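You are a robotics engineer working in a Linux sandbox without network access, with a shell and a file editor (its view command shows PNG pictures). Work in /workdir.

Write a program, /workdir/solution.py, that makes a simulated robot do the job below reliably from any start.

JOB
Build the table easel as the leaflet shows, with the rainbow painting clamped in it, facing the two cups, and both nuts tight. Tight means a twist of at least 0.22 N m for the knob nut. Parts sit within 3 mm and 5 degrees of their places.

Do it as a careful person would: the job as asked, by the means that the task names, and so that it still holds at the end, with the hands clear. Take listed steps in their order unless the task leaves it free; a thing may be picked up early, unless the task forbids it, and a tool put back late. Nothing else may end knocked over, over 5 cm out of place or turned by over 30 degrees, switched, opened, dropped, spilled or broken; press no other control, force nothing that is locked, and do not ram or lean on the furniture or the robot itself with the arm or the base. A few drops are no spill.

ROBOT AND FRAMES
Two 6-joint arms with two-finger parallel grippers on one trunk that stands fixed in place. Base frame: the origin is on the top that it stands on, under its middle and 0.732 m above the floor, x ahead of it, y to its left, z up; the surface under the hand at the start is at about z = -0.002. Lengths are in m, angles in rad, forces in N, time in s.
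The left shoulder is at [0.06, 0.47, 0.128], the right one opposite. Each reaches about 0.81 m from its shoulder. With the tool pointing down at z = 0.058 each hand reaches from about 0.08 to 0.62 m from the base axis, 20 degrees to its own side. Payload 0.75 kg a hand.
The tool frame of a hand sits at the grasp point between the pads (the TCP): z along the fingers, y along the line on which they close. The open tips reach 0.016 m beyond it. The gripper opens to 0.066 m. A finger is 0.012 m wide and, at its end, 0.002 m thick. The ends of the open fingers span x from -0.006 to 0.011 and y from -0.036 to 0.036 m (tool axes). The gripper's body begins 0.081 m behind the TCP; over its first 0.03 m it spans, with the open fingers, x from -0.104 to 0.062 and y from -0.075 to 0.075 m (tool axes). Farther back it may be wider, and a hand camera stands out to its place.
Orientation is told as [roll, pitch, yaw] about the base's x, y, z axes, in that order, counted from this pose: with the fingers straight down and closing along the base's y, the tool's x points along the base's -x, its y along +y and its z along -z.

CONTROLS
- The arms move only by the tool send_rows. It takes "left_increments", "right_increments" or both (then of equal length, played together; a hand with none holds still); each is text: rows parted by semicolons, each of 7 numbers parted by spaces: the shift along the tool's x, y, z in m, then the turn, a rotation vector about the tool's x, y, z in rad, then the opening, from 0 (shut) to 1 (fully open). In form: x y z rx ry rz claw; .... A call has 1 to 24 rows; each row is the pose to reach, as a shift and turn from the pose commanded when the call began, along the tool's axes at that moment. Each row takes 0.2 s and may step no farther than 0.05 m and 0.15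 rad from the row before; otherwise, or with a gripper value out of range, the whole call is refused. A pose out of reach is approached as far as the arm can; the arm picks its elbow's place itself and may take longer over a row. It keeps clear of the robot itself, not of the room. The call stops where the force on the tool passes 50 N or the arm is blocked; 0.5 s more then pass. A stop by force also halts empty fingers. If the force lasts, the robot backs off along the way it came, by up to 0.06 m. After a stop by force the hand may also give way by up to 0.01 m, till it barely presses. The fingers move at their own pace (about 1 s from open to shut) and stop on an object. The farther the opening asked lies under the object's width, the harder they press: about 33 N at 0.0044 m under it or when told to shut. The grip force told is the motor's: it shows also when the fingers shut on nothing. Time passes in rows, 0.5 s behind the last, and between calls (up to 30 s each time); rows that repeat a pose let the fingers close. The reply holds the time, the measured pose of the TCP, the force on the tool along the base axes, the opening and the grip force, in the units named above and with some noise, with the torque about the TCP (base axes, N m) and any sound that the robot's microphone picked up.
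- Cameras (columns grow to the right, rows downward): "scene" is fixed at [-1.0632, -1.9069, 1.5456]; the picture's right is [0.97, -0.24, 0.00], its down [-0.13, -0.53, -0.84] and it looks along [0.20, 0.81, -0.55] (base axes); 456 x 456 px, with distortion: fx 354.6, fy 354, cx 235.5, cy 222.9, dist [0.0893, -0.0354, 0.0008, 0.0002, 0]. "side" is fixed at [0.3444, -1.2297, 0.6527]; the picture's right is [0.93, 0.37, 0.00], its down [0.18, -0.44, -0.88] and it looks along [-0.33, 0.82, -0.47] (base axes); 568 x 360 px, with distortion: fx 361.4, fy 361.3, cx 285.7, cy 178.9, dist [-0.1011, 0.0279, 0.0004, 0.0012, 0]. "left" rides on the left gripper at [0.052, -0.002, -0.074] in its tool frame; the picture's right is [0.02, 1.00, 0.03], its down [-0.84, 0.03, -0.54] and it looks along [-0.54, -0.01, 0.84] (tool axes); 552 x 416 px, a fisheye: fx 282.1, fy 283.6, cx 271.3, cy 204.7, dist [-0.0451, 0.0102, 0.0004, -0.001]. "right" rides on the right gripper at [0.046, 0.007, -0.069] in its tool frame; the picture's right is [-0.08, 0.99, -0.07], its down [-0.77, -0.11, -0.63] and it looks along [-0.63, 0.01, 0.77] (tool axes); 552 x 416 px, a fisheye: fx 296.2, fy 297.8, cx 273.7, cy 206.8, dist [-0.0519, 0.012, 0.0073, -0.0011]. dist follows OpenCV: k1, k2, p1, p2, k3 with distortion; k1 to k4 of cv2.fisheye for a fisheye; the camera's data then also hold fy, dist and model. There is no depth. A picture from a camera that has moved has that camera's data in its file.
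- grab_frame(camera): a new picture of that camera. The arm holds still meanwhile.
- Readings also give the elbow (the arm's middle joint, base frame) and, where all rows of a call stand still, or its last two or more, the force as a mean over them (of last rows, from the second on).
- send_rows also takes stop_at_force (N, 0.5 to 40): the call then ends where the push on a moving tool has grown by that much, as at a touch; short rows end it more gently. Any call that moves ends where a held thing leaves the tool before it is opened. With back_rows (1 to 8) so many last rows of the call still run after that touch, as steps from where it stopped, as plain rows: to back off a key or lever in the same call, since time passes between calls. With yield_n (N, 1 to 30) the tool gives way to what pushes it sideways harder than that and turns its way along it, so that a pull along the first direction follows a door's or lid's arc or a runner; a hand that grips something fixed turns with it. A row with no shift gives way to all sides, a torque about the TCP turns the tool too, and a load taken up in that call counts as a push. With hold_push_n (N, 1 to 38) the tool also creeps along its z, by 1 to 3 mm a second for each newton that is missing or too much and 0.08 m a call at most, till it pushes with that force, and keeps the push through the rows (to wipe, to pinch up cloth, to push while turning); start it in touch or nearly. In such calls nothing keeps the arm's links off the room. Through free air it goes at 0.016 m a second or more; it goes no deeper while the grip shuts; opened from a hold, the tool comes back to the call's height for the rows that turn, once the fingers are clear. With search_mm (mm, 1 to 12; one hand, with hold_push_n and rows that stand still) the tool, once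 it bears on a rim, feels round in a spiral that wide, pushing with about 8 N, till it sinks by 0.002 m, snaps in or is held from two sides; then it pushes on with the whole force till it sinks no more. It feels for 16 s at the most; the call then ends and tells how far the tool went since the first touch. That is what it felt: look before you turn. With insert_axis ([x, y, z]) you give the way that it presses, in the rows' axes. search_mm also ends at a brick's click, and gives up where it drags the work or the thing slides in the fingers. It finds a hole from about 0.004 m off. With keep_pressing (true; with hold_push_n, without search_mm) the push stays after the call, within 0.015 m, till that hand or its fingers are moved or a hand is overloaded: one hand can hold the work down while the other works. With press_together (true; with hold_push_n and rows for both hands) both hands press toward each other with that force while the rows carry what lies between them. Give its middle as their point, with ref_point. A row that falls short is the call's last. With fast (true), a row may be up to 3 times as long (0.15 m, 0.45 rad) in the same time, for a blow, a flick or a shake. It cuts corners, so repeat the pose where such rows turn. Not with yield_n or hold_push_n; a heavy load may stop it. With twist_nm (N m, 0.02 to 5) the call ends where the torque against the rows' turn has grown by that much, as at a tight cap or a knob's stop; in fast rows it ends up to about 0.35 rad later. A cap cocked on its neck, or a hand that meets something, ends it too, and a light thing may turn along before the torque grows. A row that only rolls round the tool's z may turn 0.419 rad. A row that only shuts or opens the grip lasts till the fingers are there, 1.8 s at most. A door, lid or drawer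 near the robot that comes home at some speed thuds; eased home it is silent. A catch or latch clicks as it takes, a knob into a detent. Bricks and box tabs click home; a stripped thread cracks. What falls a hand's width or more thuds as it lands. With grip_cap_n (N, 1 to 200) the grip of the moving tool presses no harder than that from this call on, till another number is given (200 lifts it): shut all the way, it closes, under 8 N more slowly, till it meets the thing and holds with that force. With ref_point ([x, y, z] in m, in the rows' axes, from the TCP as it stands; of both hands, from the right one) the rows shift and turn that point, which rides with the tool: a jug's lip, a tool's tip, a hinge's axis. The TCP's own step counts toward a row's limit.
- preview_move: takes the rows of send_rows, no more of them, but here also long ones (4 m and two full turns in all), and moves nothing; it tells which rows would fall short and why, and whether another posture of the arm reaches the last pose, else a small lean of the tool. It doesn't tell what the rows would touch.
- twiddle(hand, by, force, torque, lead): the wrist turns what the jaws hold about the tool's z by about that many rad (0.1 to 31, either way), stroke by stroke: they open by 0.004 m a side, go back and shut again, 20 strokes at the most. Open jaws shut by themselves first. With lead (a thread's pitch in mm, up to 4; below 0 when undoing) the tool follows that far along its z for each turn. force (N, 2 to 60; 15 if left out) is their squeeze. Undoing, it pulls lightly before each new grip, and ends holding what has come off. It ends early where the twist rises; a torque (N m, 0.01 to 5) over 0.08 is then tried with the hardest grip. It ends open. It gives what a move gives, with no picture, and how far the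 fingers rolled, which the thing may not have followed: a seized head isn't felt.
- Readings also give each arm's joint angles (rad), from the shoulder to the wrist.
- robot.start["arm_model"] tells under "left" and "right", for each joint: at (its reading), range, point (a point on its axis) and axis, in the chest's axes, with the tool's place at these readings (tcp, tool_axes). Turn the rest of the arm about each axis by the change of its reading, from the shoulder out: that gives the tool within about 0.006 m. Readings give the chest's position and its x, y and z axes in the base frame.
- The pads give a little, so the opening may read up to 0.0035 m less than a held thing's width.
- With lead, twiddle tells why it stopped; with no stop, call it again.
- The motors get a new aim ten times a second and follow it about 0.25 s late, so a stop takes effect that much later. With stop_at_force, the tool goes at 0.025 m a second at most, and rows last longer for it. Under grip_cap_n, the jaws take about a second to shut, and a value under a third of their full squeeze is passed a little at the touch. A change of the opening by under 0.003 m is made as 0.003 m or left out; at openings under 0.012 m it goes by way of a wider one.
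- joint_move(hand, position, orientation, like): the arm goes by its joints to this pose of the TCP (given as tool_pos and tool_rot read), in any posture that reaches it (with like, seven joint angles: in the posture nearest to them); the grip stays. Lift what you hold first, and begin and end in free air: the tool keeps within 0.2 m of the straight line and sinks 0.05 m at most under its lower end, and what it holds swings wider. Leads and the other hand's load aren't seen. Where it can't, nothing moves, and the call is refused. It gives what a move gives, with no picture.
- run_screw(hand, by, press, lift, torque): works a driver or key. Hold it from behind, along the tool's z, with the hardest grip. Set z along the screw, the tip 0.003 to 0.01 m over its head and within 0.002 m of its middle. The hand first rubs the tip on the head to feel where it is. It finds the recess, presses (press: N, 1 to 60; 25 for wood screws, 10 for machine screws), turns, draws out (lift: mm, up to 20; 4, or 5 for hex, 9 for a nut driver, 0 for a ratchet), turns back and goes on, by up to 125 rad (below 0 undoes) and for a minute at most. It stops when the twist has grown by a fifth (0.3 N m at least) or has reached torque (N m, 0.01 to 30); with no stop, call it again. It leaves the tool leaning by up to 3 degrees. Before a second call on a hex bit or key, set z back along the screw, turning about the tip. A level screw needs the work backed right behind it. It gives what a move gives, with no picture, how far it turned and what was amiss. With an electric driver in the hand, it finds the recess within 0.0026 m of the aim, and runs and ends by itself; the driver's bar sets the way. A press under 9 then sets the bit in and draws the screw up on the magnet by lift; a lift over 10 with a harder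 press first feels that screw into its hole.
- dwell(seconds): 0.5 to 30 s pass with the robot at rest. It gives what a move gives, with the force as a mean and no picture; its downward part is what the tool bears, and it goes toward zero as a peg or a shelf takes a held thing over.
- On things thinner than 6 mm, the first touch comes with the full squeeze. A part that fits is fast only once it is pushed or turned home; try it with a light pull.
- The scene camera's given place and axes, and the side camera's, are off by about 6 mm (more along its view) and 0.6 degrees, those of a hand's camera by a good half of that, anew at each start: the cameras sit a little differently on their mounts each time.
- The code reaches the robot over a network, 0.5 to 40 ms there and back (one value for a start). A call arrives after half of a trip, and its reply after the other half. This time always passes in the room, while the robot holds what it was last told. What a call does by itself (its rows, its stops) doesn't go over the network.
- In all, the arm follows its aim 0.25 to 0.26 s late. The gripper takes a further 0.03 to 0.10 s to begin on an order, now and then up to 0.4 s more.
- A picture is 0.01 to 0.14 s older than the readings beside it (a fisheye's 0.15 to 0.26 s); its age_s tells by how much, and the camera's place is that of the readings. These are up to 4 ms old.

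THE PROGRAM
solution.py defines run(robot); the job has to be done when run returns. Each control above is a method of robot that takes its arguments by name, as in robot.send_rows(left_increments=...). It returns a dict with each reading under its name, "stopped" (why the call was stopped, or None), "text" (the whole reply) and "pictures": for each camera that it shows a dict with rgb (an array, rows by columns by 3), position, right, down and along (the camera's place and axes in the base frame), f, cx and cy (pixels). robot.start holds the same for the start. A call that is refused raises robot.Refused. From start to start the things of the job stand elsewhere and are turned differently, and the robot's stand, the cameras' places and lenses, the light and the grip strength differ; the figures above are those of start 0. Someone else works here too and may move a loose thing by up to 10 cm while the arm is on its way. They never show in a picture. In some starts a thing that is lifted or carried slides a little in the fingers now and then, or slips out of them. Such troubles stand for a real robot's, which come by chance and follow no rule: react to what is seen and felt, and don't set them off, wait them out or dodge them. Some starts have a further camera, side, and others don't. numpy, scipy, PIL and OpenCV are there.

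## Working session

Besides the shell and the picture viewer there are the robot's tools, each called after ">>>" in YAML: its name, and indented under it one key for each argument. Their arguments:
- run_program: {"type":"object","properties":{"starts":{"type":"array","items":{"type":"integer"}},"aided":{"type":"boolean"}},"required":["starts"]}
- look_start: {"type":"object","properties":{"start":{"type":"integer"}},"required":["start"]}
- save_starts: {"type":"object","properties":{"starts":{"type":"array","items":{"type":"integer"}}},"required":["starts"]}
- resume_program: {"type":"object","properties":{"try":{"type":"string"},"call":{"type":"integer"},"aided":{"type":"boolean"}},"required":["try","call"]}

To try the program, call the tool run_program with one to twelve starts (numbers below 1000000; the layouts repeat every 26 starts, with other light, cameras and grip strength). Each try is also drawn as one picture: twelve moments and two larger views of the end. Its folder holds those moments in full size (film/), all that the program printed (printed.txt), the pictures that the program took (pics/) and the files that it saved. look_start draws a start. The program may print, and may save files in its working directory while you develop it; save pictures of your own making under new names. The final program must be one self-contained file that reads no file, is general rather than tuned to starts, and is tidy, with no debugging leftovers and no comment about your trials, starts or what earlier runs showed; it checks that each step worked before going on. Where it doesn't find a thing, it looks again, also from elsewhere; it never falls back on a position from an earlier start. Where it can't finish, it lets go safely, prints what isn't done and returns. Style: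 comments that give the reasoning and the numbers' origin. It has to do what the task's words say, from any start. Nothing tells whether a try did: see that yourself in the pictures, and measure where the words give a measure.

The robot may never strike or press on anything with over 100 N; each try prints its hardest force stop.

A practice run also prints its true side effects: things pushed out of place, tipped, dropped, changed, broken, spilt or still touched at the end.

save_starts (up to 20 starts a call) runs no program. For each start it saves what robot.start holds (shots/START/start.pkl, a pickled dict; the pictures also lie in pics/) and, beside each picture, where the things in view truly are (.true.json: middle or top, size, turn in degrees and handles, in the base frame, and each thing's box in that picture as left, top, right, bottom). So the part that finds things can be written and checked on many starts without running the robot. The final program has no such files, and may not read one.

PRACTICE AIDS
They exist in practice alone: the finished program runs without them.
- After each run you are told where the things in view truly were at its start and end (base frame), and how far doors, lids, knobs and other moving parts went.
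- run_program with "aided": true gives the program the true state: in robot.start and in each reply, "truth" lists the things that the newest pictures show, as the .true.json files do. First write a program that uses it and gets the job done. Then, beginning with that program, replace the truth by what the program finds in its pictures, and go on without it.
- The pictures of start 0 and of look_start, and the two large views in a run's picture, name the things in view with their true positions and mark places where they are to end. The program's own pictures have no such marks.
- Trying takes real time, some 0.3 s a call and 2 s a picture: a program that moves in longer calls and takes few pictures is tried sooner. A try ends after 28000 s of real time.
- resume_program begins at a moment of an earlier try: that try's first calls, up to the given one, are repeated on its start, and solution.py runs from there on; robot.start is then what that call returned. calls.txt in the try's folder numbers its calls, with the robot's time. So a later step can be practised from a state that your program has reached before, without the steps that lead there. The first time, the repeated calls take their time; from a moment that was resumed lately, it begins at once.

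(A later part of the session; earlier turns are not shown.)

```bash
cd /workdir && cat src/e_* src/f_*
```

```text
# ----------------------------------------------------------------------------
# What is known: one Kalman filter over the arms' errors, the kit's size and all poses.
# Its frame is the base frame, levelled and lowered so that z = 0 is the table's top.
# ----------------------------------------------------------------------------

class Belief:
    def __init__(self):
        self.cov, self.members = np.zeros((0, 0)), []
        self.stand = Numbers(self, [0, 0, 6 * MM, 0.002, 0.002, 0])     # "up to about 1 cm higher or lower"
        self.growth = Numbers(self, [0.045])                            # sizes differ "by some percent"
        self.things, self.fixed = [], []

    @property
    def size(self):
        return 1 + self.growth.value[0]

    def enrol(self, member, n):
        member.index = len(self.cov) + np.arange(n)
        self.cov = np.pad(self.cov, (0, n))
        self.members.append(member)

    def loosen(self, member, cov, keep=1.0):
        """Add doubt about a member; with keep = 0 all that was known of it goes first."""
        self.cov[:, member.index] *= keep
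        self.cov[member.index] *= np.reshape(keep, (-1, 1))
        self.cov[np.ix_(member.index, member.index)] += cov

    def row(self, *terms):
        """A Jacobian over the whole state from (member, block) pairs."""
        J = np.zeros((len(terms[0][1]), len(self.cov)))
        for member, block in terms:
            J[:, member.index] += block
        return J

    def learn(self, A, information, pull):
        """Kalman update by a measurement of A x, given in information form."""
        across = self.cov @ A.T
        gain = across @ np.linalg.inv(np.eye(len(A)) + information @ A @ across)
        self.cov = self.cov - gain @ information @ across.T
        self.cov = (self.cov + self.cov.T) / 2
        step = gain @ pull
        for member in self.members:
            member.correct(step[member.index])

    def save(self):
        return self.cov.copy(), [dict(vars(member)) for member in self.members]

    def restore(self, saved):
        self.cov = saved[0].copy()
        for member, state in zip(self.members, saved[1]):
            vars(member).update(state)

    def bodies(self, but=()):
        return self.fixed + [thing.body for thing in self.things if thing.known and thing not in but]


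class Numbers:
    def __init__(self, belief, sigma):
        self.sigma, self.value = np.array(sigma, float), np.zeros(len(sigma))
        belief.enrol(self, len(sigma))
        belief.loosen(self, np.diag(self.sigma ** 2))

    def correct(self, step):
        self.value = self.value + step

    @property
    def T(self):
        return small(self.value)


def small(step):
    return pose(rot(step[3:6]), step[:3])


class Thing:
    """A rigid thing. Its pose is kept against its parent: the table (None), a hand or the base."""

    def __init__(self, belief, name, shape, growth=None):
        self.belief, self.name, self.shape = belief, name, shape
        self.growth = growth or belief.growth
        self.parent, self.value, self.known = None, np.eye(4), False
        belief.enrol(self, 6)
        belief.things.append(self)

    def correct(self, step):
        self.value = self.value @ small(step)

    @property
    def T(self):
        return self.value if self.parent is None else self.parent.T @ self.value

    @property
    def body(self):
        return Body(self.shape, self.T, 1 + self.growth.value[0])

    def jacobian(self):
        J = self.belief.row((self, twists(self.T)))
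        return J if self.parent is None else J + self.parent.jacobian()

    def put(self, T, cov, parent=None):
        """Start afresh at this pose; cov is in the thing's own axes."""
        self.parent, self.known = parent, True
        self.value = T if parent is None else inv(parent.T) @ T
        self.belief.loosen(self, cov, keep=0)

    def relabel(self, same):
        """Count the thing's axes anew, after a turn that leaves it the same."""
        cov, J = self.belief.cov, twists(inv(same))
        cov[self.index] = J @ cov[self.index]
        cov[:, self.index] = cov[:, self.index] @ J.T
        self.value = self.value @ same

    def level(self, T=None):
        """A frame at the thing's middle with the table's axes, told in the thing's own."""
        return pose((self.T if T is None else T)[:3, :3].T, self.shape.middle)

    def may_have_moved(self, mm, degrees):
        """A loose thing slides on the table, a held one between the pads; a fitted one may shift any way."""
        if self.parent is None:
            doubt = spread((mm, mm, 0), (0, 0, degrees), self.level())
        elif isinstance(self.parent, ArmModel):
            doubt = spread((mm, 0, mm), (degrees / 6, degrees, degrees / 10), inv(self.value) @ shift(*PAD))
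        else:
            doubt = spread(mm / 2, degrees / 2, self.level())
        self.belief.loosen(self, doubt)


class ArmModel:
    """Where an arm truly is, given what its motors read."""

    def __init__(self, belief, start, side):
        self.belief, self.side = belief, side
        self.kin = Kinematics(start["arm_model"][side], np.array(start["chest position"]))
        # Most of the "2 to 6 degrees" is a steady offset of each joint, largest at the wrist.
        self.offset = Numbers(belief, [0.025, 0.02, 0.02, 0.06, 0.04, 0.07])
        self.sag = Numbers(belief, [0, 0.02, 0.03, 0.03, 0.03, 0])       # rad per m of lever under gravity
        self.foot = Numbers(belief, [1.5 * MM] * 3 + [0.004, 0.004, 0])
        self.bracket = Numbers(belief, [3 * MM] * 3 + [0.004] * 3)
        self.drift = Numbers(belief, [0.001] * 3 + [0.002] * 3)          # the rest; it changes with posture
        self.tick = Numbers(belief, [0.0006] * 6)                        # readings come in steps of 0.0015 rad
        self.q = self.drift.q = self.kin.from_reading(start[side + "_joint angles"])
        self.width = start[side + "_width"]
        camera = start["pictures"][side]
        axes = Rotation.from_matrix(np.column_stack([camera["right"], camera["down"], camera["along"]]))
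        read = pose(from_rpy(start[side + "_tool_rot"]), start[side + "_tool_pos"])
        self.told_mount = inv(read) @ pose(axes.as_matrix(), camera["position"])

    @property
    def mount(self):
        return self.told_mount @ self.bracket.T

    @property
    def root(self):
        shoulder = shift(*self.kin.shoulder)
        return self.belief.stand.T @ shoulder @ self.foot.T @ inv(shoulder)

    def levers(self, q):
        """Each joint's lever to a weight in the hand."""
        J = self.kin.joint_twists(q)
        return -J[2] - np.cross(J[3:].T, apply(self.kin.forward(q), -0.1 * Z))[:, 2]

    def error(self, q):
        return self.offset.value + self.sag.value * self.levers(q) + self.drift.value + self.tick.value

    def true_pose(self, q):
        return self.root @ self.kin.forward(q + self.error(q))

    @property
    def T(self):
        return self.true_pose(self.q)

    @property
    def posture(self):
        return self.q + self.error(self.q)

    def postures(self, T):
        """True joint angles for true poses, and their margin to the limits."""
        return self.kin.solve(inv(self.root) @ T)

    def jacobian(self, q=None):
        q = self.q if q is None else q
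        J = self.kin.joint_twists(q + self.error(q))
        return self.belief.row((self.belief.stand, np.eye(6)), (self.foot, twists(shift(*self.kin.shoulder))),
                               (self.offset, J), (self.sag, J * self.levers(q)), (self.drift, J), (self.tick, J))

    def assume(self, q):
        """Forget as much of the passing errors as going to this reading changes."""
        for numbers, keep in ((self.tick, 1.0 * (abs(q - self.drift.q) < 5e-4)),
                              (self.drift, math.exp(-norm(q - self.drift.q) / 0.7))):
            numbers.value = numbers.value * keep
            self.belief.loosen(numbers, np.diag((1 - keep ** 2) * numbers.sigma ** 2), keep)
        self.drift.q = q

    def hand_balls(self, width):
        finger = FINGER_BALLS + [0, width / 2, 0, 0]
        camera = np.r_[apply(self.mount, -0.009 * Z), 0.013]
        return np.vstack([finger, finger * [1, -1, 1, 1], HAND_BALLS, camera])

    def balls(self, postures, width):
        """The whole arm as balls: centres for each true posture, and radii."""
        T, elbow, wrist, _ = self.kin.chain(np.atleast_2d(postures))
        hand = self.hand_balls(width)
        along = np.linspace(0, 0.9, 8)[:, None]
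        centres = [hand[:, :3] @ T[:, :3, :3].transpose(0, 2, 1) + T[:, None, :3, 3]]
        centres += [elbow[:, None] + along * (end - elbow)[:, None] for end in (wrist, self.kin.shoulder)]
        return apply(self.root, np.concatenate(centres, 1)), np.r_[hand[:, 3], [0.038] * 8, [0.06] * 8]


# ----------------------------------------------------------------------------
# Pictures, and fitting a shape's edges to them
# ----------------------------------------------------------------------------

def sample(image, pixels):
    flat = pixels.reshape(-1, pixels.shape[-2], 2).astype(np.float32)
    values = cv2.remap(image, flat, None, cv2.INTER_LINEAR, borderMode=cv2.BORDER_REPLICATE)
    return values.reshape(pixels.shape[:-1] + image.shape[2:])


def ramp(value, zero, one):
    return np.clip((value - zero) / (one - zero), 0, 1)


# The materials by brightness, red over green and green over blue (see Picture.tones). The ramps end at
# the extremes measured on lit and shaded faces, and begin about half way to the nearest other material.
LOOKS = {
    WOOD: lambda light, rg, gb: ramp(rg + gb, 0.12, 0.24) * ramp(rg, 0.55, 0.45) * ramp(light, -1.1, -0.75),
    BROWN: lambda light, rg, gb: ramp(rg, 0.04, 0.11) * ramp(rg, 0.5, 0.38) * ramp(light, -0.2, -0.4),
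    RED: lambda light, rg, gb: ramp(rg, 0.3, 0.5),
    BLACK: lambda light, rg, gb: ramp(light, -0.35, -0.6) * ramp(abs(rg), 0.2, 0.1) * ramp(gb, 0.25, 0.12),
    STEEL: lambda light, rg, gb: ramp(abs(rg), 0.2, 0.1) * ramp(abs(gb + 0.04), 0.28, 0.17),
    YELLOW: lambda light, rg, gb: ramp(gb, 0.25, 0.42),
    BLUE: lambda light, rg, gb: ramp(np.minimum(gb, rg + gb), -0.2, -0.35),
    PALE: lambda light, rg, gb: ramp(abs(rg), 0.16, 0.08) * ramp(abs(gb), 0.3, 0.18) * ramp(light, -1.0, -0.7),
}
RIM = 1.03      # rad from the lens's axis; beyond it the corners are black


class Picture:
    """One frame of a hand's fisheye camera."""

    def __init__(self, data, arm, other_balls):
        self.arm, self.q, self.width, self.other_balls = arm, arm.q, arm.width, other_balls
        self.rgb = np.asarray(data["rgb"], np.float32)
        self.focal, self.centre = np.array([data["f"], data["fy"]]), np.array([data["cx"], data["cy"]])
        self.bend = np.r_[np.asarray(data["dist"])[::-1], 1]
        self.limit = np.array(self.rgb.shape[1::-1]) - 1
        self.cache = {}

    def locate(self):
        """Bring the camera's pose up to date with all that has been learnt."""
        self.pose = self.arm.true_pose(self.q) @ self.arm.mount
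        self.eye = self.pose[:3, 3]
        return self

    def lens(self, points):
        """Pixels of points given in the camera's axes."""
        off = np.maximum(np.hypot(points[..., 0], points[..., 1]), 1e-9)
        angle = np.minimum(np.arctan2(off, points[..., 2]), 1.5)
        return self.centre + self.focal * points[..., :2] * (angle * np.polyval(self.bend, angle ** 2) / off)[..., None]

    def project(self, points):
        return self.lens(apply(inv(self.pose), points))

    def rays(self, pixels):
        flat = (pixels - self.centre) / self.focal
        angle = bent = np.maximum(np.linalg.norm(flat, axis=-1), 1e-9)
        for _ in range(5):
            angle = bent / np.polyval(self.bend, angle ** 2)
        return np.c_[flat * (np.sin(angle) / bent)[:, None], np.cos(angle)] @ self.pose[:3, :3].T

    def cell(self, pixels):
        whole = np.clip(pixels + 0.5, 0, self.limit).astype(int)
        return whole[..., 1], whole[..., 0]

    def cached(method):
        def once(self, *key):
            if (method, key) not in self.cache:
                self.cache[method, key] = method(self, *key)
            return self.cache[method, key]
        return once

    @cached
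    def sight(self):
        """How far each pixel sees before the robot itself, or the lens's rim, is in the way."""
        depth = np.zeros(self.rgb.shape[:2], np.float32)
        cv2.circle(depth, self.centre.astype(int), int(RIM * self.focal[0]), 9, -1)
        depth[:3] = depth[-3:] = depth[:, :3] = depth[:, -3:] = 0
        centres, radii = self.other_balls
        far = np.linalg.norm(centres - self.eye, axis=1)
        arm = np.full_like(depth, 9)
        for i in np.argsort(-far):
            size = self.focal[0] * math.asin(min(1, radii[i] / far[i]))
            cv2.circle(arm, self.project(centres[i]).astype(int), int(1.1 * size + 3), far[i] - radii[i], -1)
        steps = np.linspace(0, len(FINGER) - 1, 13)
        z, *sides = [np.interp(steps, np.arange(len(FINGER)), column) for column in FINGER.T]
        for sign in (-1, 1):
            rings = np.stack([np.c_[x, sign * (y + self.width / 2), z] for x in sides[:2] for y in sides[2:]], 1)
            pixels = self.lens(apply(inv(self.arm.mount), rings)).astype(np.int32)
            for i in range(len(steps) - 1):
                hull = cv2.convexHull(pixels[i:i + 2].reshape(-1, 2))
                cv2.fillConvexPoly(arm, hull, 0)
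                cv2.polylines(arm, [hull], True, 0, 8)
        return np.minimum(depth, arm)

    def shows(self, points):
        return np.linalg.norm(points - self.eye, axis=-1) < self.sight()[self.cell(self.project(points))]

    @cached
    def tones(self):
        """Logs of brightness, red over green and green over blue, each against the bare table."""
        logs = np.log(cv2.GaussianBlur(self.rgb, (0, 0), 0.8) + 6) - self.arm.tint
        light = logs.max(2)
        light -= np.percentile(light[self.sight() > 1], 75) if (self.sight() > 1).any() else 0
        return light, logs[..., 0] - logs[..., 1], logs[..., 1] - logs[..., 2]

    @cached
    def likeness(self, stuff):
        """0 to 1 for each pixel: could it show this material?"""
        return LOOKS[stuff](*self.tones()).astype(np.float32)

    @cached
    def ink(self):
        """0 to 1 for each pixel: is it darker or more coloured than the white round it?"""
        white = np.log(cv2.GaussianBlur(self.rgb.min(2), (0, 0), 1.2) + 6)
        return ramp(cv2.morphologyEx(white, cv2.MORPH_CLOSE, np.ones((61, 61))) - white, 0.12, 0.35)

    @cached
    def edges(self):
        """Thinned edge pixels, and the direction across each."""
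        smooth = cv2.GaussianBlur(16 * np.sqrt(self.rgb), (0, 0), 0.9)
        gx, gy = cv2.Sobel(smooth, -1, 1, 0), cv2.Sobel(smooth, -1, 0, 1)
        across = 0.5 * np.arctan2(2 * (gx * gy).sum(2), (gx * gx - gy * gy).sum(2))
        size = np.sqrt((gx * gx + gy * gy).sum(2))
        thin = cv2.Canny(*[(size * f(across)).astype(np.int16) for f in (np.cos, np.sin)], 22, 40, L2gradient=True)
        return thin > 0, across

    @cached
    def edge_distance(self, stuff):
        """For 12 directions: how far is the next edge that has this material on that side?"""
        thin, across = self.edges()
        pixels = np.argwhere(thin & (self.sight() > 0))[:, ::-1]
        across, maps = across[self.cell(pixels)], []
        for angle in np.arange(12) * math.pi / 6:
            beside = self.likeness(stuff)[self.cell(pixels + 2.2 * np.array([math.cos(angle), math.sin(angle)]))]
            blank = np.ones(thin.shape, np.uint8)
            blank[self.cell(pixels[(abs(np.cos(across - angle)) > 0.88) & (beside > 0.3)])] = 0
            maps.append((4 * np.minimum(cv2.distanceTransform(blank, cv2.DIST_L2, 3), 63)).astype(np.uint8))
        return np.array(maps)      # in quarter pixels


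class Outline:
    """Points on those edges of a body that a picture should show."""

    def __init__(self, picture, body, others):
        self.picture, shape = picture, body.shape
        facing = (shape.faces * (body.local(picture.eye) - shape.points)[:, None]).sum(2) > 0
        crease = facing.all(1) & ((shape.faces[:, 0] * shape.faces[:, 1]).sum(1) < 0.6)
        k = np.flatnonzero((facing.sum(1) == 1) | crease)
        k = k[picture.shows(body.world(shape.points[k]))]
        cells = (picture.project(body.world(shape.points[k])) / 3).astype(int)     # one point in 3 pixels
        k = k[np.unique(cells @ [2000, 2] + crease[k], return_index=True)[1]]
        self.points, self.along, self.side = shape.points[k], shape.along[k], np.ones(len(k))
        self.place(body)
        to = body.world(self.points) - picture.eye
        far = np.linalg.norm(to, axis=1)
        rays = [unit(to)] + [picture.rays(self.pixels + step * self.normals) for step in (1.8, -1.8)]
        depth, stuff, normal, sunk, which = [a.reshape(3, len(k), *a.shape[1:])
                                             for a in cast([body] + others, picture.eye, np.vstack(rays))]
        # Each normal is made to point at the body's own outer face. A crease counts only if both faces show.
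        miss = abs(np.minimum(depth[1:], 9) - far)
        own = np.einsum("snk,nfk->snf", normal[1:], shape.faces[k] @ body.T[:3, :3].T).max(2) > 0.5
        own = (which[1:] == 0) & (own | (miss < 0.02 * far) & ~crease[k])
        miss = np.where(own, miss + sunk[1:] - 0.01 * crease[k] * normal[1:, :, 2], 9)
        inner = miss.argmin(0)
        keep = (depth[0] > far - 0.4 * MM) & np.where(crease[k], own.all(0), own.any(0))
        self.stuff = stuff[1 + inner, np.arange(len(k))][keep]
        # Where the same material lies on both sides an edge may well be too faint to find. The table is pale.
        stuff[stuff == NOTHING] = PALE
        self.faint = ((stuff[1] == stuff[2]) & (sunk[1] == sunk[2]))[keep]
        self.points, self.along, self.side = self.points[keep], self.along[keep], (1 - 2 * inner)[keep]
        self.place(body)

    def place(self, body):
        """Pixels, normals, and how a shift, turn or growth of the body moves each point along its normal."""
        view = inv(self.picture.pose) @ body.T
        points = self.points * body.size
        self.pixels = self.picture.lens(apply(view, points))
        slope = np.stack([self.picture.lens(apply(view, points + 1e-5 * e)) - self.pixels for e in np.eye(3)], 2) / 1e-5
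        self.tangents = unit(np.einsum("nij,nj->ni", slope, self.along))
        self.normals = self.tangents[:, ::-1] * [-1, 1] * self.side[:, None]
        pull = np.einsum("ni,nij->nj", self.normals, slope)
        self.J = np.c_[pull, np.cross(points, pull), (pull * self.points).sum(1)]

    def worth(self, root):
        """Each point's share in fixing the pose, so that a rail's ends and holes count as much as its sides."""
        J = self.J @ root * np.where(self.faint, 0.4, 1)[:, None]
        share = np.sqrt(np.einsum("ni,ij,nj->n", J, np.linalg.inv(J.T @ J + 4 * np.eye(7)), J)) + 1e-9
        return share / share.sum()

    def search(self, reach):
        """Offset to the likeliest edge along each normal, and a weight from 0 to 1."""
        steps = np.arange(-reach - 2, reach + 2.01, 0.5)
        line = self.pixels[:, None] + self.normals[:, None] * steps[:, None]
        profile = np.mean([sample(self.picture.rgb, line + a * self.tangents[:, None]) for a in (-1, 0, 1)], 0)
        slope = 2 * np.linalg.norm(ndimage.gaussian_filter1d(profile, 1.3, axis=1, order=1), axis=2)
        fits = np.zeros(slope.shape)
        for stuff in set(self.stuff):
            some = self.stuff == stuff
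            fits[some] = sample(self.picture.likeness(stuff), line[some] + 2 * self.normals[some, None])
        contrast = slope * np.sqrt(150 / (profile.max(2) + 10))
        weight = contrast ** 2 / (contrast ** 2 + 14 ** 2) * (0.15 + 0.85 * fits)
        peak = (slope[:, 1:-1] > slope[:, 2:]) & (slope[:, 1:-1] >= slope[:, :-2])
        score = peak * (weight * contrast ** 0.3 * np.exp(-0.5 * (steps / reach) ** 2))[:, 1:-1]
        i, j = np.arange(len(score)), score.argmax(1) + 1
        before, at, after = slope[i, j - 1], slope[i, j], slope[i, j + 1]
        offset = steps[j] + 0.25 * (before - after) / np.minimum(before - 2 * at + after, -1e-6)
        # Blur acts on light, not on its coded value, so edges seem 0.2 pixels off toward their dark side.
        offset += 0.2 * np.sign((profile[i, j + 1] - profile[i, j - 1]).sum(1))
        return np.where(peak.any(1), offset, 0), weight[i, j] * peak.any(1)


class Fit:
    """The pose and size of a thing that explain a picture best, given how unsure both are.

    quality is the share of its outline that was found, from 0 to 1; count is the number of edge points.
    """

    def __init__(self, picture, thing):
        picture.arm.assume(picture.q)
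        self.picture, self.thing, belief = picture.locate(), thing, thing.belief
        arm, self.start, self.others = picture.arm, thing.body, belief.bodies(but=[thing])
        camera = arm.jacobian(picture.q) + belief.row((arm.bracket, twists(picture.pose)))
        self.A = np.vstack([twists(inv(thing.T)) @ (thing.jacobian() - camera), belief.row((thing.growth, [[1.0]]))])
        # Errors of the shapes and the lens are common to all points of a fit and don't average out.
        self.floor = np.pad(spread(0.12, 0.1, shift(*thing.shape.middle)), (0, 1)) + np.diag([0] * 6 + [0.002 ** 2])
        self.root = np.linalg.cholesky(self.A @ belief.cov @ self.A.T + self.floor)
        self.quality, self.x = 0.0, np.zeros(7)       # x: the change of pose, in standard deviations
        outline = Outline(picture, self.start, self.others)
        self.count = len(outline.points)
        if self.count >= 12:
            doubt = np.percentile(np.linalg.norm(outline.J @ self.root, axis=1), 85)
            if doubt > 1.2:
                self.sweep(outline, doubt)
            self.refine()

    def body(self):
        step = self.root @ self.x
        return Body(self.start.shape, self.start.T @ small(step), self.start.size + step[6])

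    def sweep(self, outline, doubt):
        """Random search: keep the best poses, scatter ever more closely about them."""
        random = np.random.default_rng(0)
        k = np.searchsorted(np.cumsum(outline.worth(self.root)), (np.arange(100) + 0.5) / 100)
        view = inv(self.picture.pose) @ self.start.T
        J = outline.J[k] @ self.root
        n = int(np.clip(150 * doubt, 300, 3000))
        guesses = random.normal(size=(n, 7)) * 1.4 * np.linspace(0, 1, n)[:, None] ** 0.4
        for blur in np.geomspace(np.clip(doubt / 2.5, 1.5, 8), 1.2, 3 if doubt < 4 else 6):
            steps = guesses @ self.root.T
            R = (view[:3, :3] @ rots(steps[:, 3:6])).transpose(0, 2, 1)
            points = outline.points[k] @ R * (self.start.size + steps[:, 6, None, None]) + apply(view, steps[:, None, :3])
            pixels = self.picture.lens(points)
            tangents = (self.picture.lens(points + 1e-4 * outline.along[k] @ R) - pixels) * outline.side[k, None]
            ways = np.round(np.arctan2(tangents[..., 0], -tangents[..., 1]) * 6 / math.pi).astype(int) % 12
            rows, columns = self.picture.cell(pixels)
            far = np.zeros(ways.shape)
            for stuff in set(outline.stuff[k]):
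                some = outline.stuff[k] == stuff
                far[:, some] = self.picture.edge_distance(stuff)[ways[:, some], rows[:, some], columns[:, some]] / 4
            found = np.where(self.picture.sight()[rows, columns] > 0, 1 / (1 + (far / blur) ** 2), 0.3)
            best = guesses[np.argsort(0.004 * (guesses ** 2).sum(1) - found.mean(1))[:20]]
            scatter = np.linalg.cholesky(np.linalg.inv(4 * np.eye(7) + J.T @ J / (len(k) * (0.45 * blur) ** 2)))
            guesses = np.vstack([best, np.repeat(best, 20, 0) + random.normal(size=(400, 7)) @ scatter.T])
        self.x = best[0]

    def refine(self):
        for reach in (4, 3, 2.5, 1.5):
            if reach in (4, 2.5):
                outline = Outline(self.picture, self.body(), self.others)
            outline.place(self.body())
            self.count = len(outline.points)
            if self.count < 12:
                return
            offset, seen = outline.search(reach)
            J = outline.J @ self.root
            target = offset + J @ self.x
            for _ in range(4):
                # Edges scatter by about 0.4 pixels, but neighbours err alike: count each as 0.8.
                weight = seen * np.where(outline.faint, 0.3, 1) / (1 + (3 * (target - J @ self.x) / reach) ** 2) / 0.8 ** 2
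                self.x = np.linalg.solve(J.T * weight @ J + np.eye(7), J.T * weight @ target)
        self.information, self.pull = outline.J.T * weight @ outline.J, outline.J.T * weight @ target
        found = ramp(seen, 0.1, 0.35) * ramp(abs(target - J @ self.x), 1.5, 0.7)
        worth = outline.worth(np.diag([0.01] * 3 + [0.1] * 3 + [0])) * np.where(outline.faint, 0.3 + 0.7 * found, 1)
        self.quality, self.outline = float(found @ worth / worth.sum()), outline

    def colour_match(self):
        """The share of the thing's visible faces that look like their material."""
        picture, pixels = self.picture, self.outline.pixels
        random = np.random.default_rng(0)
        a, b = pixels[random.integers(len(pixels), size=(2, 300))]
        pixels = a + random.random((300, 1)) * (b - a)
        depth, stuff, normal, sunk, which = cast([self.body()] + self.others, picture.eye, picture.rays(pixels))
        shown = (which == 0) & ~sunk & (depth < picture.sight()[picture.cell(pixels)])
        weight = shown * np.maximum(normal[:, 2], 0.25)      # side faces may lie in deep shade
        alike = sum(picture.likeness(s)[picture.cell(pixels)] @ (weight * (stuff == s)) for s in set(stuff[shown]))
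        return (alike + 0.5) / (weight.sum() + 0.5)

    def accept(self):
        damp = np.linalg.inv(np.eye(7) + self.information @ self.floor)
        self.thing.belief.learn(self.A, damp @ self.information, damp @ self.pull)


def learn_camera(arm, pictures):
    """Take the table's colour, and the camera's place against the fingers, from pictures with the hand open."""
    picture, belief = pictures[0].locate(), arm.belief
    grey = np.median([p.rgb.mean(2) for p in pictures], 0).astype(np.float32)
    share = np.linspace(0.12, 0.88, 14)[:, None, None]
    ends = np.concatenate([(FINGER_EDGES[:, ::sign] + picture.width / 2 * Y) * [1, sign, 1] for sign in (1, -1)])
    points = (ends[:, 0] + share * (ends[:, 1] - ends[:, 0])).reshape(-1, 3)
    along = np.tile(unit(ends[:, 1] - ends[:, 0]), (len(share), 1))

    def pixels(x, ahead=0.0):
        return picture.lens(apply(inv(arm.mount @ small(x)), points + ahead * along))

    x = np.zeros(6)
    for reach in (36, 24, 14, 8, 4, 3):
        normals = unit(pixels(x, 1e-4) - pixels(x))[:, ::-1] * [-1, 1]
        steps = np.arange(-reach, reach + 0.01, 0.25)
        profile = sample(grey, pixels(x)[:, None] + normals[:, None] * steps[:, None])
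        J = np.column_stack([((pixels(x + 1e-5 * e) - pixels(x)) * normals).sum(1) / 1e-5 for e in np.eye(6)])
        target = steps[ndimage.gaussian_filter1d(profile, 4, axis=1, order=1).argmax(1)] + J @ x
        for _ in range(5):
            weight = 1 / (1 + (6 * (target - J @ x) / reach) ** 2) / 2.0 ** 2
            x = np.linalg.solve(J.T * weight @ J + np.diag(arm.bracket.sigma ** -2), J.T * weight @ target)
    belief.learn(belief.row((arm.bracket, np.eye(6))), J.T * weight @ J, J.T * weight @ target)

    # The bare table is most of what is seen looking down.
    grid = np.mgrid[0:picture.limit[0]:6, 0:picture.limit[1]:6].reshape(2, -1).T
    below = [p.rgb[p.cell(grid)][(p.locate().rays(grid)[:, 2] < -0.7) & (p.sight()[p.cell(grid)] > 1)] for p in pictures]
    logs = np.log(np.vstack(below) + 6)
    logs = logs[logs.min(1) > np.median(logs.min(1))]
    arm.tint = np.median(logs - logs.mean(1, keepdims=True), 0)
```

```bash
cd /workdir && cat src/g_* src/h_*
```

```text
# ----------------------------------------------------------------------------
# Finding things on the table
# ----------------------------------------------------------------------------

class Rest:
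    """A way for a shape to lie: which of its axes is up, and the mm between it and the table.

    rough says how unsure that is (mm of height, degrees of tilt); turns is how often its outline
    repeats in a full turn (0: it is round).
    """

    def __init__(self, shape, up=Z, lift=0, rough=(0.3, 0.3), turns=1):
        self.shape, self.rough, self.turns = shape, rough, turns
        self.R = frame(up, X if abs(up[0]) < 0.9 else Z).T
        self.lift = lift * MM - ((shape.corners - shape.middle) @ self.R[2]).min()
        # Its edges as seen from straight above: place, inward direction and material.
        tops = shape.faces @ self.R[2] > 0.05
        k = np.flatnonzero(tops.sum(1) == 1)
        inward = -unit(shape.faces[k, tops[k].argmin(1)] @ self.R.T * [1, 1, 0])
        to = shape.points[k] + 0.6 * MM * inward @ self.R - 99 * self.R[2]
        depth, stuff, _, _ = shape.cast(99 * self.R[2], unit(to))
        shown = abs(depth - np.linalg.norm(to, axis=1)) < 4 * MM
        points, inward = (shape.points[k][shown] - shape.middle) @ self.R.T, inward[shown]
        J = np.c_[inward[:, :2], np.cross(points, inward)[:, 2] / shape.radius]
        share = np.sqrt(np.einsum("ni,ij,nj->n", J, np.linalg.inv(J.T @ J + np.eye(3)), J))
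        k = np.searchsorted(np.cumsum(share) / share.sum(), (np.arange(48) + 0.5) / 48)
        self.points, self.stuff, self.ways = points[k], stuff[shown][k], np.arctan2(inward[k, 1], inward[k, 0])

    def at(self, xy, yaw, size):
        R = rot(yaw * Z) @ self.R
        return pose(R, np.r_[xy, self.lift * size] - R @ self.shape.middle * size)

    def put(self, thing, T, mm, degrees):
        doubt = (mm, mm, self.rough[0]), (self.rough[1], self.rough[1], degrees if self.turns else 0.1)
        thing.put(T, spread(*doubt, thing.level(T)))


class Chart:
    """Pictures laid over a grid on the table. What lies at the chosen height adds up; the rest smears out."""

    def __init__(self, pictures, low, high, cell=2.5 * MM):
        self.pictures, self.cell, self.layers = pictures, cell, {}
        self.grid = np.moveaxis(np.mgrid[low[0]:high[0]:cell, low[1]:high[1]:cell], 0, -1).astype(np.float32)

    def views(self, height, slant=2.1):
        """For each picture: its pixel for each cell, the cells it shows from near enough, and their distance."""
        points = np.dstack([self.grid, np.full(self.grid.shape[:2], height)])
        for picture in self.pictures:
            pixels = picture.locate().project(points)
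            far = np.linalg.norm(points - picture.eye, axis=2)
            shown = far < np.minimum(picture.sight()[picture.cell(pixels)], slant * (picture.eye[2] - height))
            yield picture, pixels, shown, far[shown]

    def read(self, layer, points):
        """A layer's values under points; its rim goes on beyond the grid."""
        cells = np.clip((points[..., :2] - self.grid[0, 0]) / self.cell + 0.5, 0, np.array(layer.shape) - 1).astype(int)
        return layer[cells[..., 0], cells[..., 1]]

    def edges(self, stuff, height):
        """For 12 directions, 0 to 1 in each cell: is there an edge with the material on that side?"""
        if (stuff, height) not in self.layers:
            weights = np.ones(self.grid.shape[:2], np.float32)
            total = np.array([0.15 * weights] * 12)
            for picture, pixels, shown, far in self.views(height):
                along_x, along_y = [g[shown] for g in np.gradient(pixels, axis=(0, 1))]
                cells, weight = picture.cell(pixels[shown]), far ** -3
                weights[shown] += weight
                for i, angle in enumerate(np.arange(12) * math.pi / 6):
                    tangent = math.cos(angle) * along_y - math.sin(angle) * along_x
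                    way = np.round(np.arctan2(tangent[:, 0], -tangent[:, 1]) * 6 / math.pi).astype(int) % 12
                    off = picture.edge_distance(stuff)[(way, *cells)] * far / (4 * picture.focal[0] * 1.2 * self.cell)
                    total[i][shown] += weight / (1 + off ** 2)
            self.layers[stuff, height] = total / weights
        return self.layers[stuff, height]

    def candidates(self, rest, size, most):
        """The poses at which a resting shape's outline fits best, with their scores."""
        heights = np.round((rest.points[:, 2] + rest.lift) * size / (4 * MM)) * 4 * MM
        pad, (rows, columns) = int(rest.shape.radius * size / self.cell) + 1, self.grid.shape[:2]
        layers = {key: np.pad(self.edges(*key), ((0, 0), (pad, pad), (pad, pad))) for key in set(zip(rest.stuff, heights))}
        yaws = np.arange(0, 2 * math.pi / rest.turns, min(0.2, 2.2 / pad)) if rest.turns else [0]
        peaks = []
        for yaw in yaws:
            score = np.zeros((rows, columns), np.float32)
            places = np.round(rest.points @ rot(yaw * Z).T * size / self.cell).astype(int) + pad
            ways = np.round((rest.ways + yaw) * 6 / math.pi).astype(int) % 12
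            for (i, j, _), way, *key in zip(places, ways, rest.stuff, heights):
                score += layers[tuple(key)][way, i:i + rows, j:j + columns]
            top = np.flatnonzero(score >= cv2.dilate(score, np.ones((9, 9))))
            peaks += [(score.flat[k] / len(ways), self.grid.reshape(-1, 2)[k], yaw)
                      for k in top[np.argsort(-score.flat[top])[:most]]]
        chosen = []
        for score, xy, yaw in sorted(peaks, key=lambda peak: -peak[0]):
            if len(chosen) < most and all(norm(xy - p) > 10 * self.cell or abs(wrap(yaw - a)) > 0.7 for _, p, a in chosen):
                chosen.append((score, xy, yaw))
        return [(score, rest, rest.at(xy, yaw, size)) for score, xy, yaw in chosen]


def prominence(picture, body):
    """How much of a body a picture shows, and how large."""
    points = body.world(body.shape.points[::len(body.shape.points) // 40])
    return picture.locate().shows(points).mean() ** 2 / norm(body.middle - picture.eye)


def examine(thing, pictures, most=4):
    """Fit a thing in the pictures that show it best and learn from them. Tells, from 0 to 1, how well it fits."""
    found = total = 0.0
    for picture in sorted(pictures, key=lambda p: -prominence(p, thing.body))[:most]:
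        fit = Fit(picture, thing)
        if fit.count >= 12:
            found, total = found + fit.count * fit.quality * fit.colour_match(), total + fit.count
            if found < 0.3 * total:
                break
            if fit.quality > 0.55:
                fit.accept()
    return found / (total + 8)


def choose(thing, candidates, pictures, mm=4, least=0.5):
    """Try the candidate poses in turn and keep the best, if it fits well enough."""
    belief = thing.belief
    before, best = belief.save(), (least, None)
    for score, rest, T in candidates:
        core = Body(thing.shape, T, belief.size).middle
        points = Body(thing.shape, T, belief.size).world(thing.shape.points[::5])
        if all((body.distance(points) < 0).mean() < 0.15 for body in belief.bodies(but=[thing])):
            rest.put(thing, T, mm, min(8, mm * MM / thing.shape.radius / DEG))
            quality = examine(thing, pictures)
            LOG(thing.name, "cand", round(float(score), 2), (core * 1e3).round(), round(heading(T[:3, :3] @ rest.R[0]) / DEG), round(quality, 2), level=2)
            if quality > best[0]:
                best = quality, belief.save()
            belief.restore(before)
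    if best[1]:
        belief.restore(best[1])
    return best[0] if best[1] else 0


BENCH = (-0.05, -0.75), (0.76, 0.72)      # the part of the table that the hands can get at


def find_leaflets(pictures):
    """Leaflets are as pale as the room, so they are found by their pattern: drawings with white between them."""
    chart, layers = Chart(pictures, (0.1, -1.2), (1.1, 1.2), 8 * MM), []
    for height in DRAWING_HEIGHTS:
        total, count = np.zeros((2, *chart.grid.shape[:2]))
        for picture, pixels, shown, _ in chart.views(height, slant=6):
            total[shown] += picture.ink()[picture.cell(pixels[shown])] - 0.5
            count += shown
        layers.append(cv2.GaussianBlur(total / (count + 0.3), (0, 0), 0.8))

    def score(guesses):
        x, y, yaw, size = guesses.T[..., None]
        total = 0
        for layer, height in zip(layers, DRAWING_HEIGHTS):
            u, v = size * np.add.outer([0, -0.043, 0.043], DRAWING_COLUMNS)[:, None], size * height * math.tan(30 * DEG)
            ink = chart.read(layer, np.stack([x + u * np.cos(yaw) - v * np.sin(yaw), y + u * np.sin(yaw) + v * np.cos(yaw)], -1))
            total += (ink[0] - ink[1:].max(0)).mean(1) / len(layers)
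        return total

    random, found = np.random.default_rng(0), []
    low, high = np.array([0.3, -1, -130 * DEG, 0.9]), np.array([0.85, 1, -50 * DEG, 1.1])     # facing the robot
    everywhere = random.uniform(low, high, (150000, 4))
    everywhere = everywhere[np.argsort(-score(everywhere))]
    while len(everywhere):
        best = seek(lambda guesses: -score(guesses.clip(low, high)), everywhere[:100], (0.015, 0.015, 0.06, 0.03), random).clip(low, high)
        LOG("leaflet", score(best[None]), best)
        if score(best[None])[0] < 0.35:
            break
        x, y, yaw, size = best
        found.append(Body(LEAFLET, shift(x, y) @ turn(yaw * Z), size))
        everywhere = everywhere[abs(everywhere[:, 1] - y) > 0.42]
    return found


class Ground:
    """Where the table is bare, leaving the kit's parts aside: not under a board, a stand or a neighbour's things."""

    def __init__(self):
        self.chart = Chart([], *BENCH, 5 * MM)
        self.votes = np.zeros(self.chart.grid.shape[:2])
        self.room = self.clutter = self.votes + 1

    def update(self, pictures, bodies):
        self.chart.pictures = pictures
        points = np.dstack([self.chart.grid, 0 * self.votes])
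        for picture, pixels, shown, far in self.chart.views(0):
            light, rg, gb = [tone[picture.cell(pixels[shown])] for tone in picture.tones()]
            bare = (light > -0.45) & (abs(rg) < 0.13) & (abs(rg + gb) < 0.17)
            open_view = cast(bodies, picture.eye, unit(points[shown] - picture.eye))[4] < 0
            # A board hides some bare table from each side, so one sight of the table outweighs two of a board.
            self.votes[shown] += open_view * np.where(bare, 2.5, -1) / far ** 2
        bare = self.votes > 0
        for body in bodies:
            if body.shape is not LEAFLET and abs(body.world(body.shape.corners)[:, 2].min()) < 2 * MM:
                bare |= (body.distance(points + 2 * MM * Z) < np.where(self.votes == 0, 25 * MM, 4 * MM))
        speck = np.ones((3, 3))
        taken = ndimage.binary_closing(ndimage.binary_opening(~bare, speck), speck, 2)
        self.room = ndimage.distance_transform_edt(~taken) * self.chart.cell
        self.clutter = ndimage.distance_transform_edt(~(taken & (self.votes < 0))) * self.chart.cell

    def room_at(self, points):
        """Distance to the next spot that isn't known to be bare."""
        return self.chart.read(self.room, points)

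    def clutter_at(self, points):
        """Distance to the next spot that is known not to be bare."""
        return self.chart.read(self.clutter, points)


# ----------------------------------------------------------------------------
# Driving an arm
# ----------------------------------------------------------------------------

class Trouble(Exception):
    """A step didn't go as meant."""


OPEN = 66 * MM
# How far each joint comes to rest short of its command, in rad: by friction, and by weight
# (a steady part, and a part per m of lever). Fitted to readings against commands.
FRICTION = np.array([5.5, 9, 8.3, 3, 2.5, 7]) / 1000
DROOP = np.array([[0, -10.5, 16, 0, -2, 0], [0, 63, -13, 117, 102, 0]]) / 1000


class Arm(ArmModel):
    """All poses and postures given to an Arm are true ones; it works out what to tell the motors."""

    def __init__(self, robot, belief, side):
        super().__init__(belief, robot.start, side)
        self.robot, self.other, self.load, self.opening = robot, None, None, OPEN
        self.release, self.lead = OPEN, np.zeros(6)
        self.lose_aim()

    def order(self, q):
        return q - self.error(q) - DROOP[0] - DROOP[1] * self.levers(q) + self.lead + self.trim

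    def lose_aim(self):
        """Rows count from the last commanded pose, which isn't told: after a stop it is about the measured one."""
        self.wish, self.trim = self.posture, np.zeros(6)
        self.aim, self.aim_known = self.kin.forward(self.q), False

    def regain_aim(self):
        if not self.aim_known:
            self.lose_aim()
            self.aim = self.kin.forward(self.order(self.wish))
            self.call("joint_move", hand=self.side, position=self.aim[:3, 3].tolist(), orientation=to_rpy(self.aim),
                      like=self.kin.to_reading(self.order(self.wish)))
            self.aim_known = True

    def call(self, control, **arguments):
        try:
            reply = getattr(self.robot, control)(**arguments)
        except self.robot.Refused as refusal:
            raise Trouble(f"{control} was refused: {refusal}") from None
        for arm in (self, self.other):
            arm.q, arm.width = arm.kin.from_reading(reply[arm.side + "_joint angles"]), reply[arm.side + "_width"]
        stopped = reply["stopped"] or "out of reach" * ("out of reach" in reply["text"])
        if stopped:
            self.lose_aim()
        if self.load and self.width < 2 * MM:
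            part, self.load = self.load, None
            part.fall()
            raise Trouble(f"the {part.name} slipped out of the {self.side} hand")
        if stopped and "torque grew" not in stopped:
            raise Trouble(f"the {self.side} arm was stopped: {stopped}")
        return reply

    def play(self, postures, **options):
        """One row for each posture, or more where a step would be too long for a row."""
        aims = [self.aim]
        for q in postures:
            self.lead, self.wish = np.clip(self.lead + 3 * (q - self.wish), -FRICTION, FRICTION), q
            last, aim = aims[-1], self.kin.forward(self.order(q))
            n = 1 + int(max(norm(gap(last, aim)[:3]) / 0.049, norm(gap(last, aim)[3:]) / 0.148))
            aims += [between(last, aim, (i + 1) / n) for i in range(n)]
        for some in np.array_split(aims[1:], math.ceil(len(aims[1:]) / 21)):
            rows, self.aim = self.rows(some, self.opening), some[-1]
            self.call("send_rows", **rows, **options)

    def rows(self, aims, opening):
        rows, turned = [], np.zeros(3)
        for T in inv(self.aim) @ aims:
            # Past a half turn, the rotation vector has to go on growing instead of flipping.
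            turned = min(rotvec(T), rotvec(T) - 2 * math.pi * unit(rotvec(T)), key=lambda vector: norm(vector - turned))
            rows.append(" ".join(f"{value:.6f}" for value in (*T[:3, 3], *turned, opening / OPEN)))
        return {self.side + "_increments": "; ".join(rows)}

    def allowed(self, q, opening):
        """Will the robot let the hand come here, with 4 mm to spare toward its own foot?"""
        T = self.kin.forward(q - self.error(q))
        if not -0.06 < self.kin.elbow_room(T) < 0:
            return self.kin.elbow_room(T) >= 0
        way = list(self.kin.forward(np.linspace(self.q, q, 9)[1:-1]))
        way += [T, moved(T, 4 * MM * unit(self.kin.shoulder * [1, 1, 0] - T[:3, 3]))]
        return "fall short" not in self.robot.preview_move(**self.rows(way, opening))["text"]

    def follow(self, postures, pace=1.0):
        """Through these postures, easing in and out; a pace of 1 is 0.2 m or 0.65 rad a second."""
        ends = [self.wish, *postures]
        path = np.vstack([np.linspace(a, b, 2 + int(norm(b - a) / 0.01)) for a, b in zip(ends, ends[1:])])
        T = self.kin.forward(path)
        turns = Rotation.from_matrix(T[1:, :3, :3] @ T[:-1, :3, :3].transpose(0, 2, 1)).magnitude()
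        rows = np.r_[0, np.cumsum(np.maximum(np.linalg.norm(np.diff(T[:, :3, 3], axis=0), axis=1) / 0.04, turns / 0.13))]
        count = np.arange(int(rows[-1] / pace) + 3)
        share = np.cumsum(np.minimum(np.minimum(count, count[::-1]) + 1, 3))
        picked = np.array([np.interp(share / share[-1] * rows[-1], rows, joint) for joint in path.T]).T
        # The last row is repeated so that the arm is at rest for a picture, which is 0.26 s old.
        self.play([*picked, picked[-1]])

    def line(self, start, end):
        steps = np.linspace(0, 1, 2 + int(norm(gap(start, end)[:3]) / 0.01 + norm(gap(start, end)[3:]) / 0.1))
        return self.postures(np.array([between(start, end, t) for t in steps]))

    def straight(self, T, pace=0.3):
        postures, margin = self.line(self.root @ self.kin.forward(self.wish), T)
        if margin.min() < -0.03 or abs(np.diff(postures, axis=0)).max() > 1:
            raise Trouble(f"the {self.side} arm can't reach that far")
        self.follow(postures, pace)

    def grip(self, opening, **options):
        self.opening = min(opening, OPEN)
        self.play([self.wish] * 2, **options)

    def roll(self, angle, **options):
        """Turn the last joint alone; such rows may be 0.419 rad long."""
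        aims = [self.aim @ turn(a * Z) for a in np.linspace(0, angle, 2 + int(abs(angle) / 0.4))[1:]]
        rows, self.aim, self.wish = self.rows(aims, self.opening), aims[-1], self.wish + angle * np.eye(6)[5]
        return self.call("send_rows", **rows, **options)

    def miss(self, T, points, way):
        """How far points of the tool are from where T would put them: across a direction, and along it."""
        off = apply(T, points) - apply(self.T, points)
        return np.linalg.norm(off - np.outer(off @ way, way), axis=1).max(), abs(off @ way).max()

    def settle(self, T, way, points, within):
        """Come to rest at T, arriving along a direction, with these points of the tool that near their line.

        Small corrections vanish in the joints' friction. So the same short approach is repeated, in which
        every joint moves, and its end is corrected by what the last one missed.
        """
        for attempt in range(10):
            q = self.postures(T)[0]
            back = self.postures(moved(T, -15 * MM * way))[0] - q
            back = np.copysign(np.maximum(abs(back), 0.012 + 2 * FRICTION), back)
            self.play([(self.wish + q + back) / 2] + [q + back * share for share in (1, 1, 0.55, 0.25, 0.08, 0, 0)])
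            across, along = self.miss(T, points, way)
            if across < within * (1 + 0.1 * attempt) and along < 2 * MM:
                break
            self.trim = self.trim + (q - self.posture) * max(0.5, 0.9 ** (1 + 2 * attempt))
        LOG("settle", attempt + 1, round(across * 1e3, 1), round(along * 1e3, 1))

    def glide(self, start, way, distance, step, push=5 * MM):
        """Go on along the line from start, correcting sideways after each step. Tells how far along it got.

        The arm is a spring of about 1.5 N a mm, so it stops where its command leads by push.
        """
        sent = gap(start, self.root @ self.kin.forward(self.wish))[:3] @ way
        while True:
            gone = gap(start, self.T)[:3] @ way
            if gone > distance - 0.6 * MM or sent - gone > push:
                return gone
            self.trim = self.trim + 0.5 * (self.postures(moved(start, way * gone))[0] - self.posture)
            more = np.clip(distance - gone, 1.5 * MM, step if sent - gone < 3 * MM else 2 * MM)
            rows = sent + more * np.linspace(0, 1, 2 + int(more / (3 * MM)))[1:]
            self.play(self.postures(np.array([moved(start, way * row) for row in rows]))[0])
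            sent += more
            LOG("  glide", round(sent * 1e3, 1), (gap(start, self.T) * 1e3).round(1), DEV['reply'][self.side + '_contact_force'], level=2)

    def picture(self):
        data = self.robot.grab_frame(camera=self.side)["pictures"][self.side]
        centres, radii = self.other.balls(self.other.posture, self.other.width)
        return Picture(data, self, (centres[0], radii)).locate()

    def above(self, inward, reach=0.25, height=0.29, tilt=0, roll=0):
        """A posture with the hand high and pointing down, turned so many degrees toward the other arm."""
        R = rot(-np.sign(self.kin.shoulder[1]) * inward * DEG * Z)
        T = pose(R @ rot(-tilt * DEG * Y) @ TOOL_DOWN @ rot(roll * DEG * Z), self.kin.shoulder * [1, 1, 0] + R @ [reach, 0, height])
        return self.kin.solve(T)[0]
```

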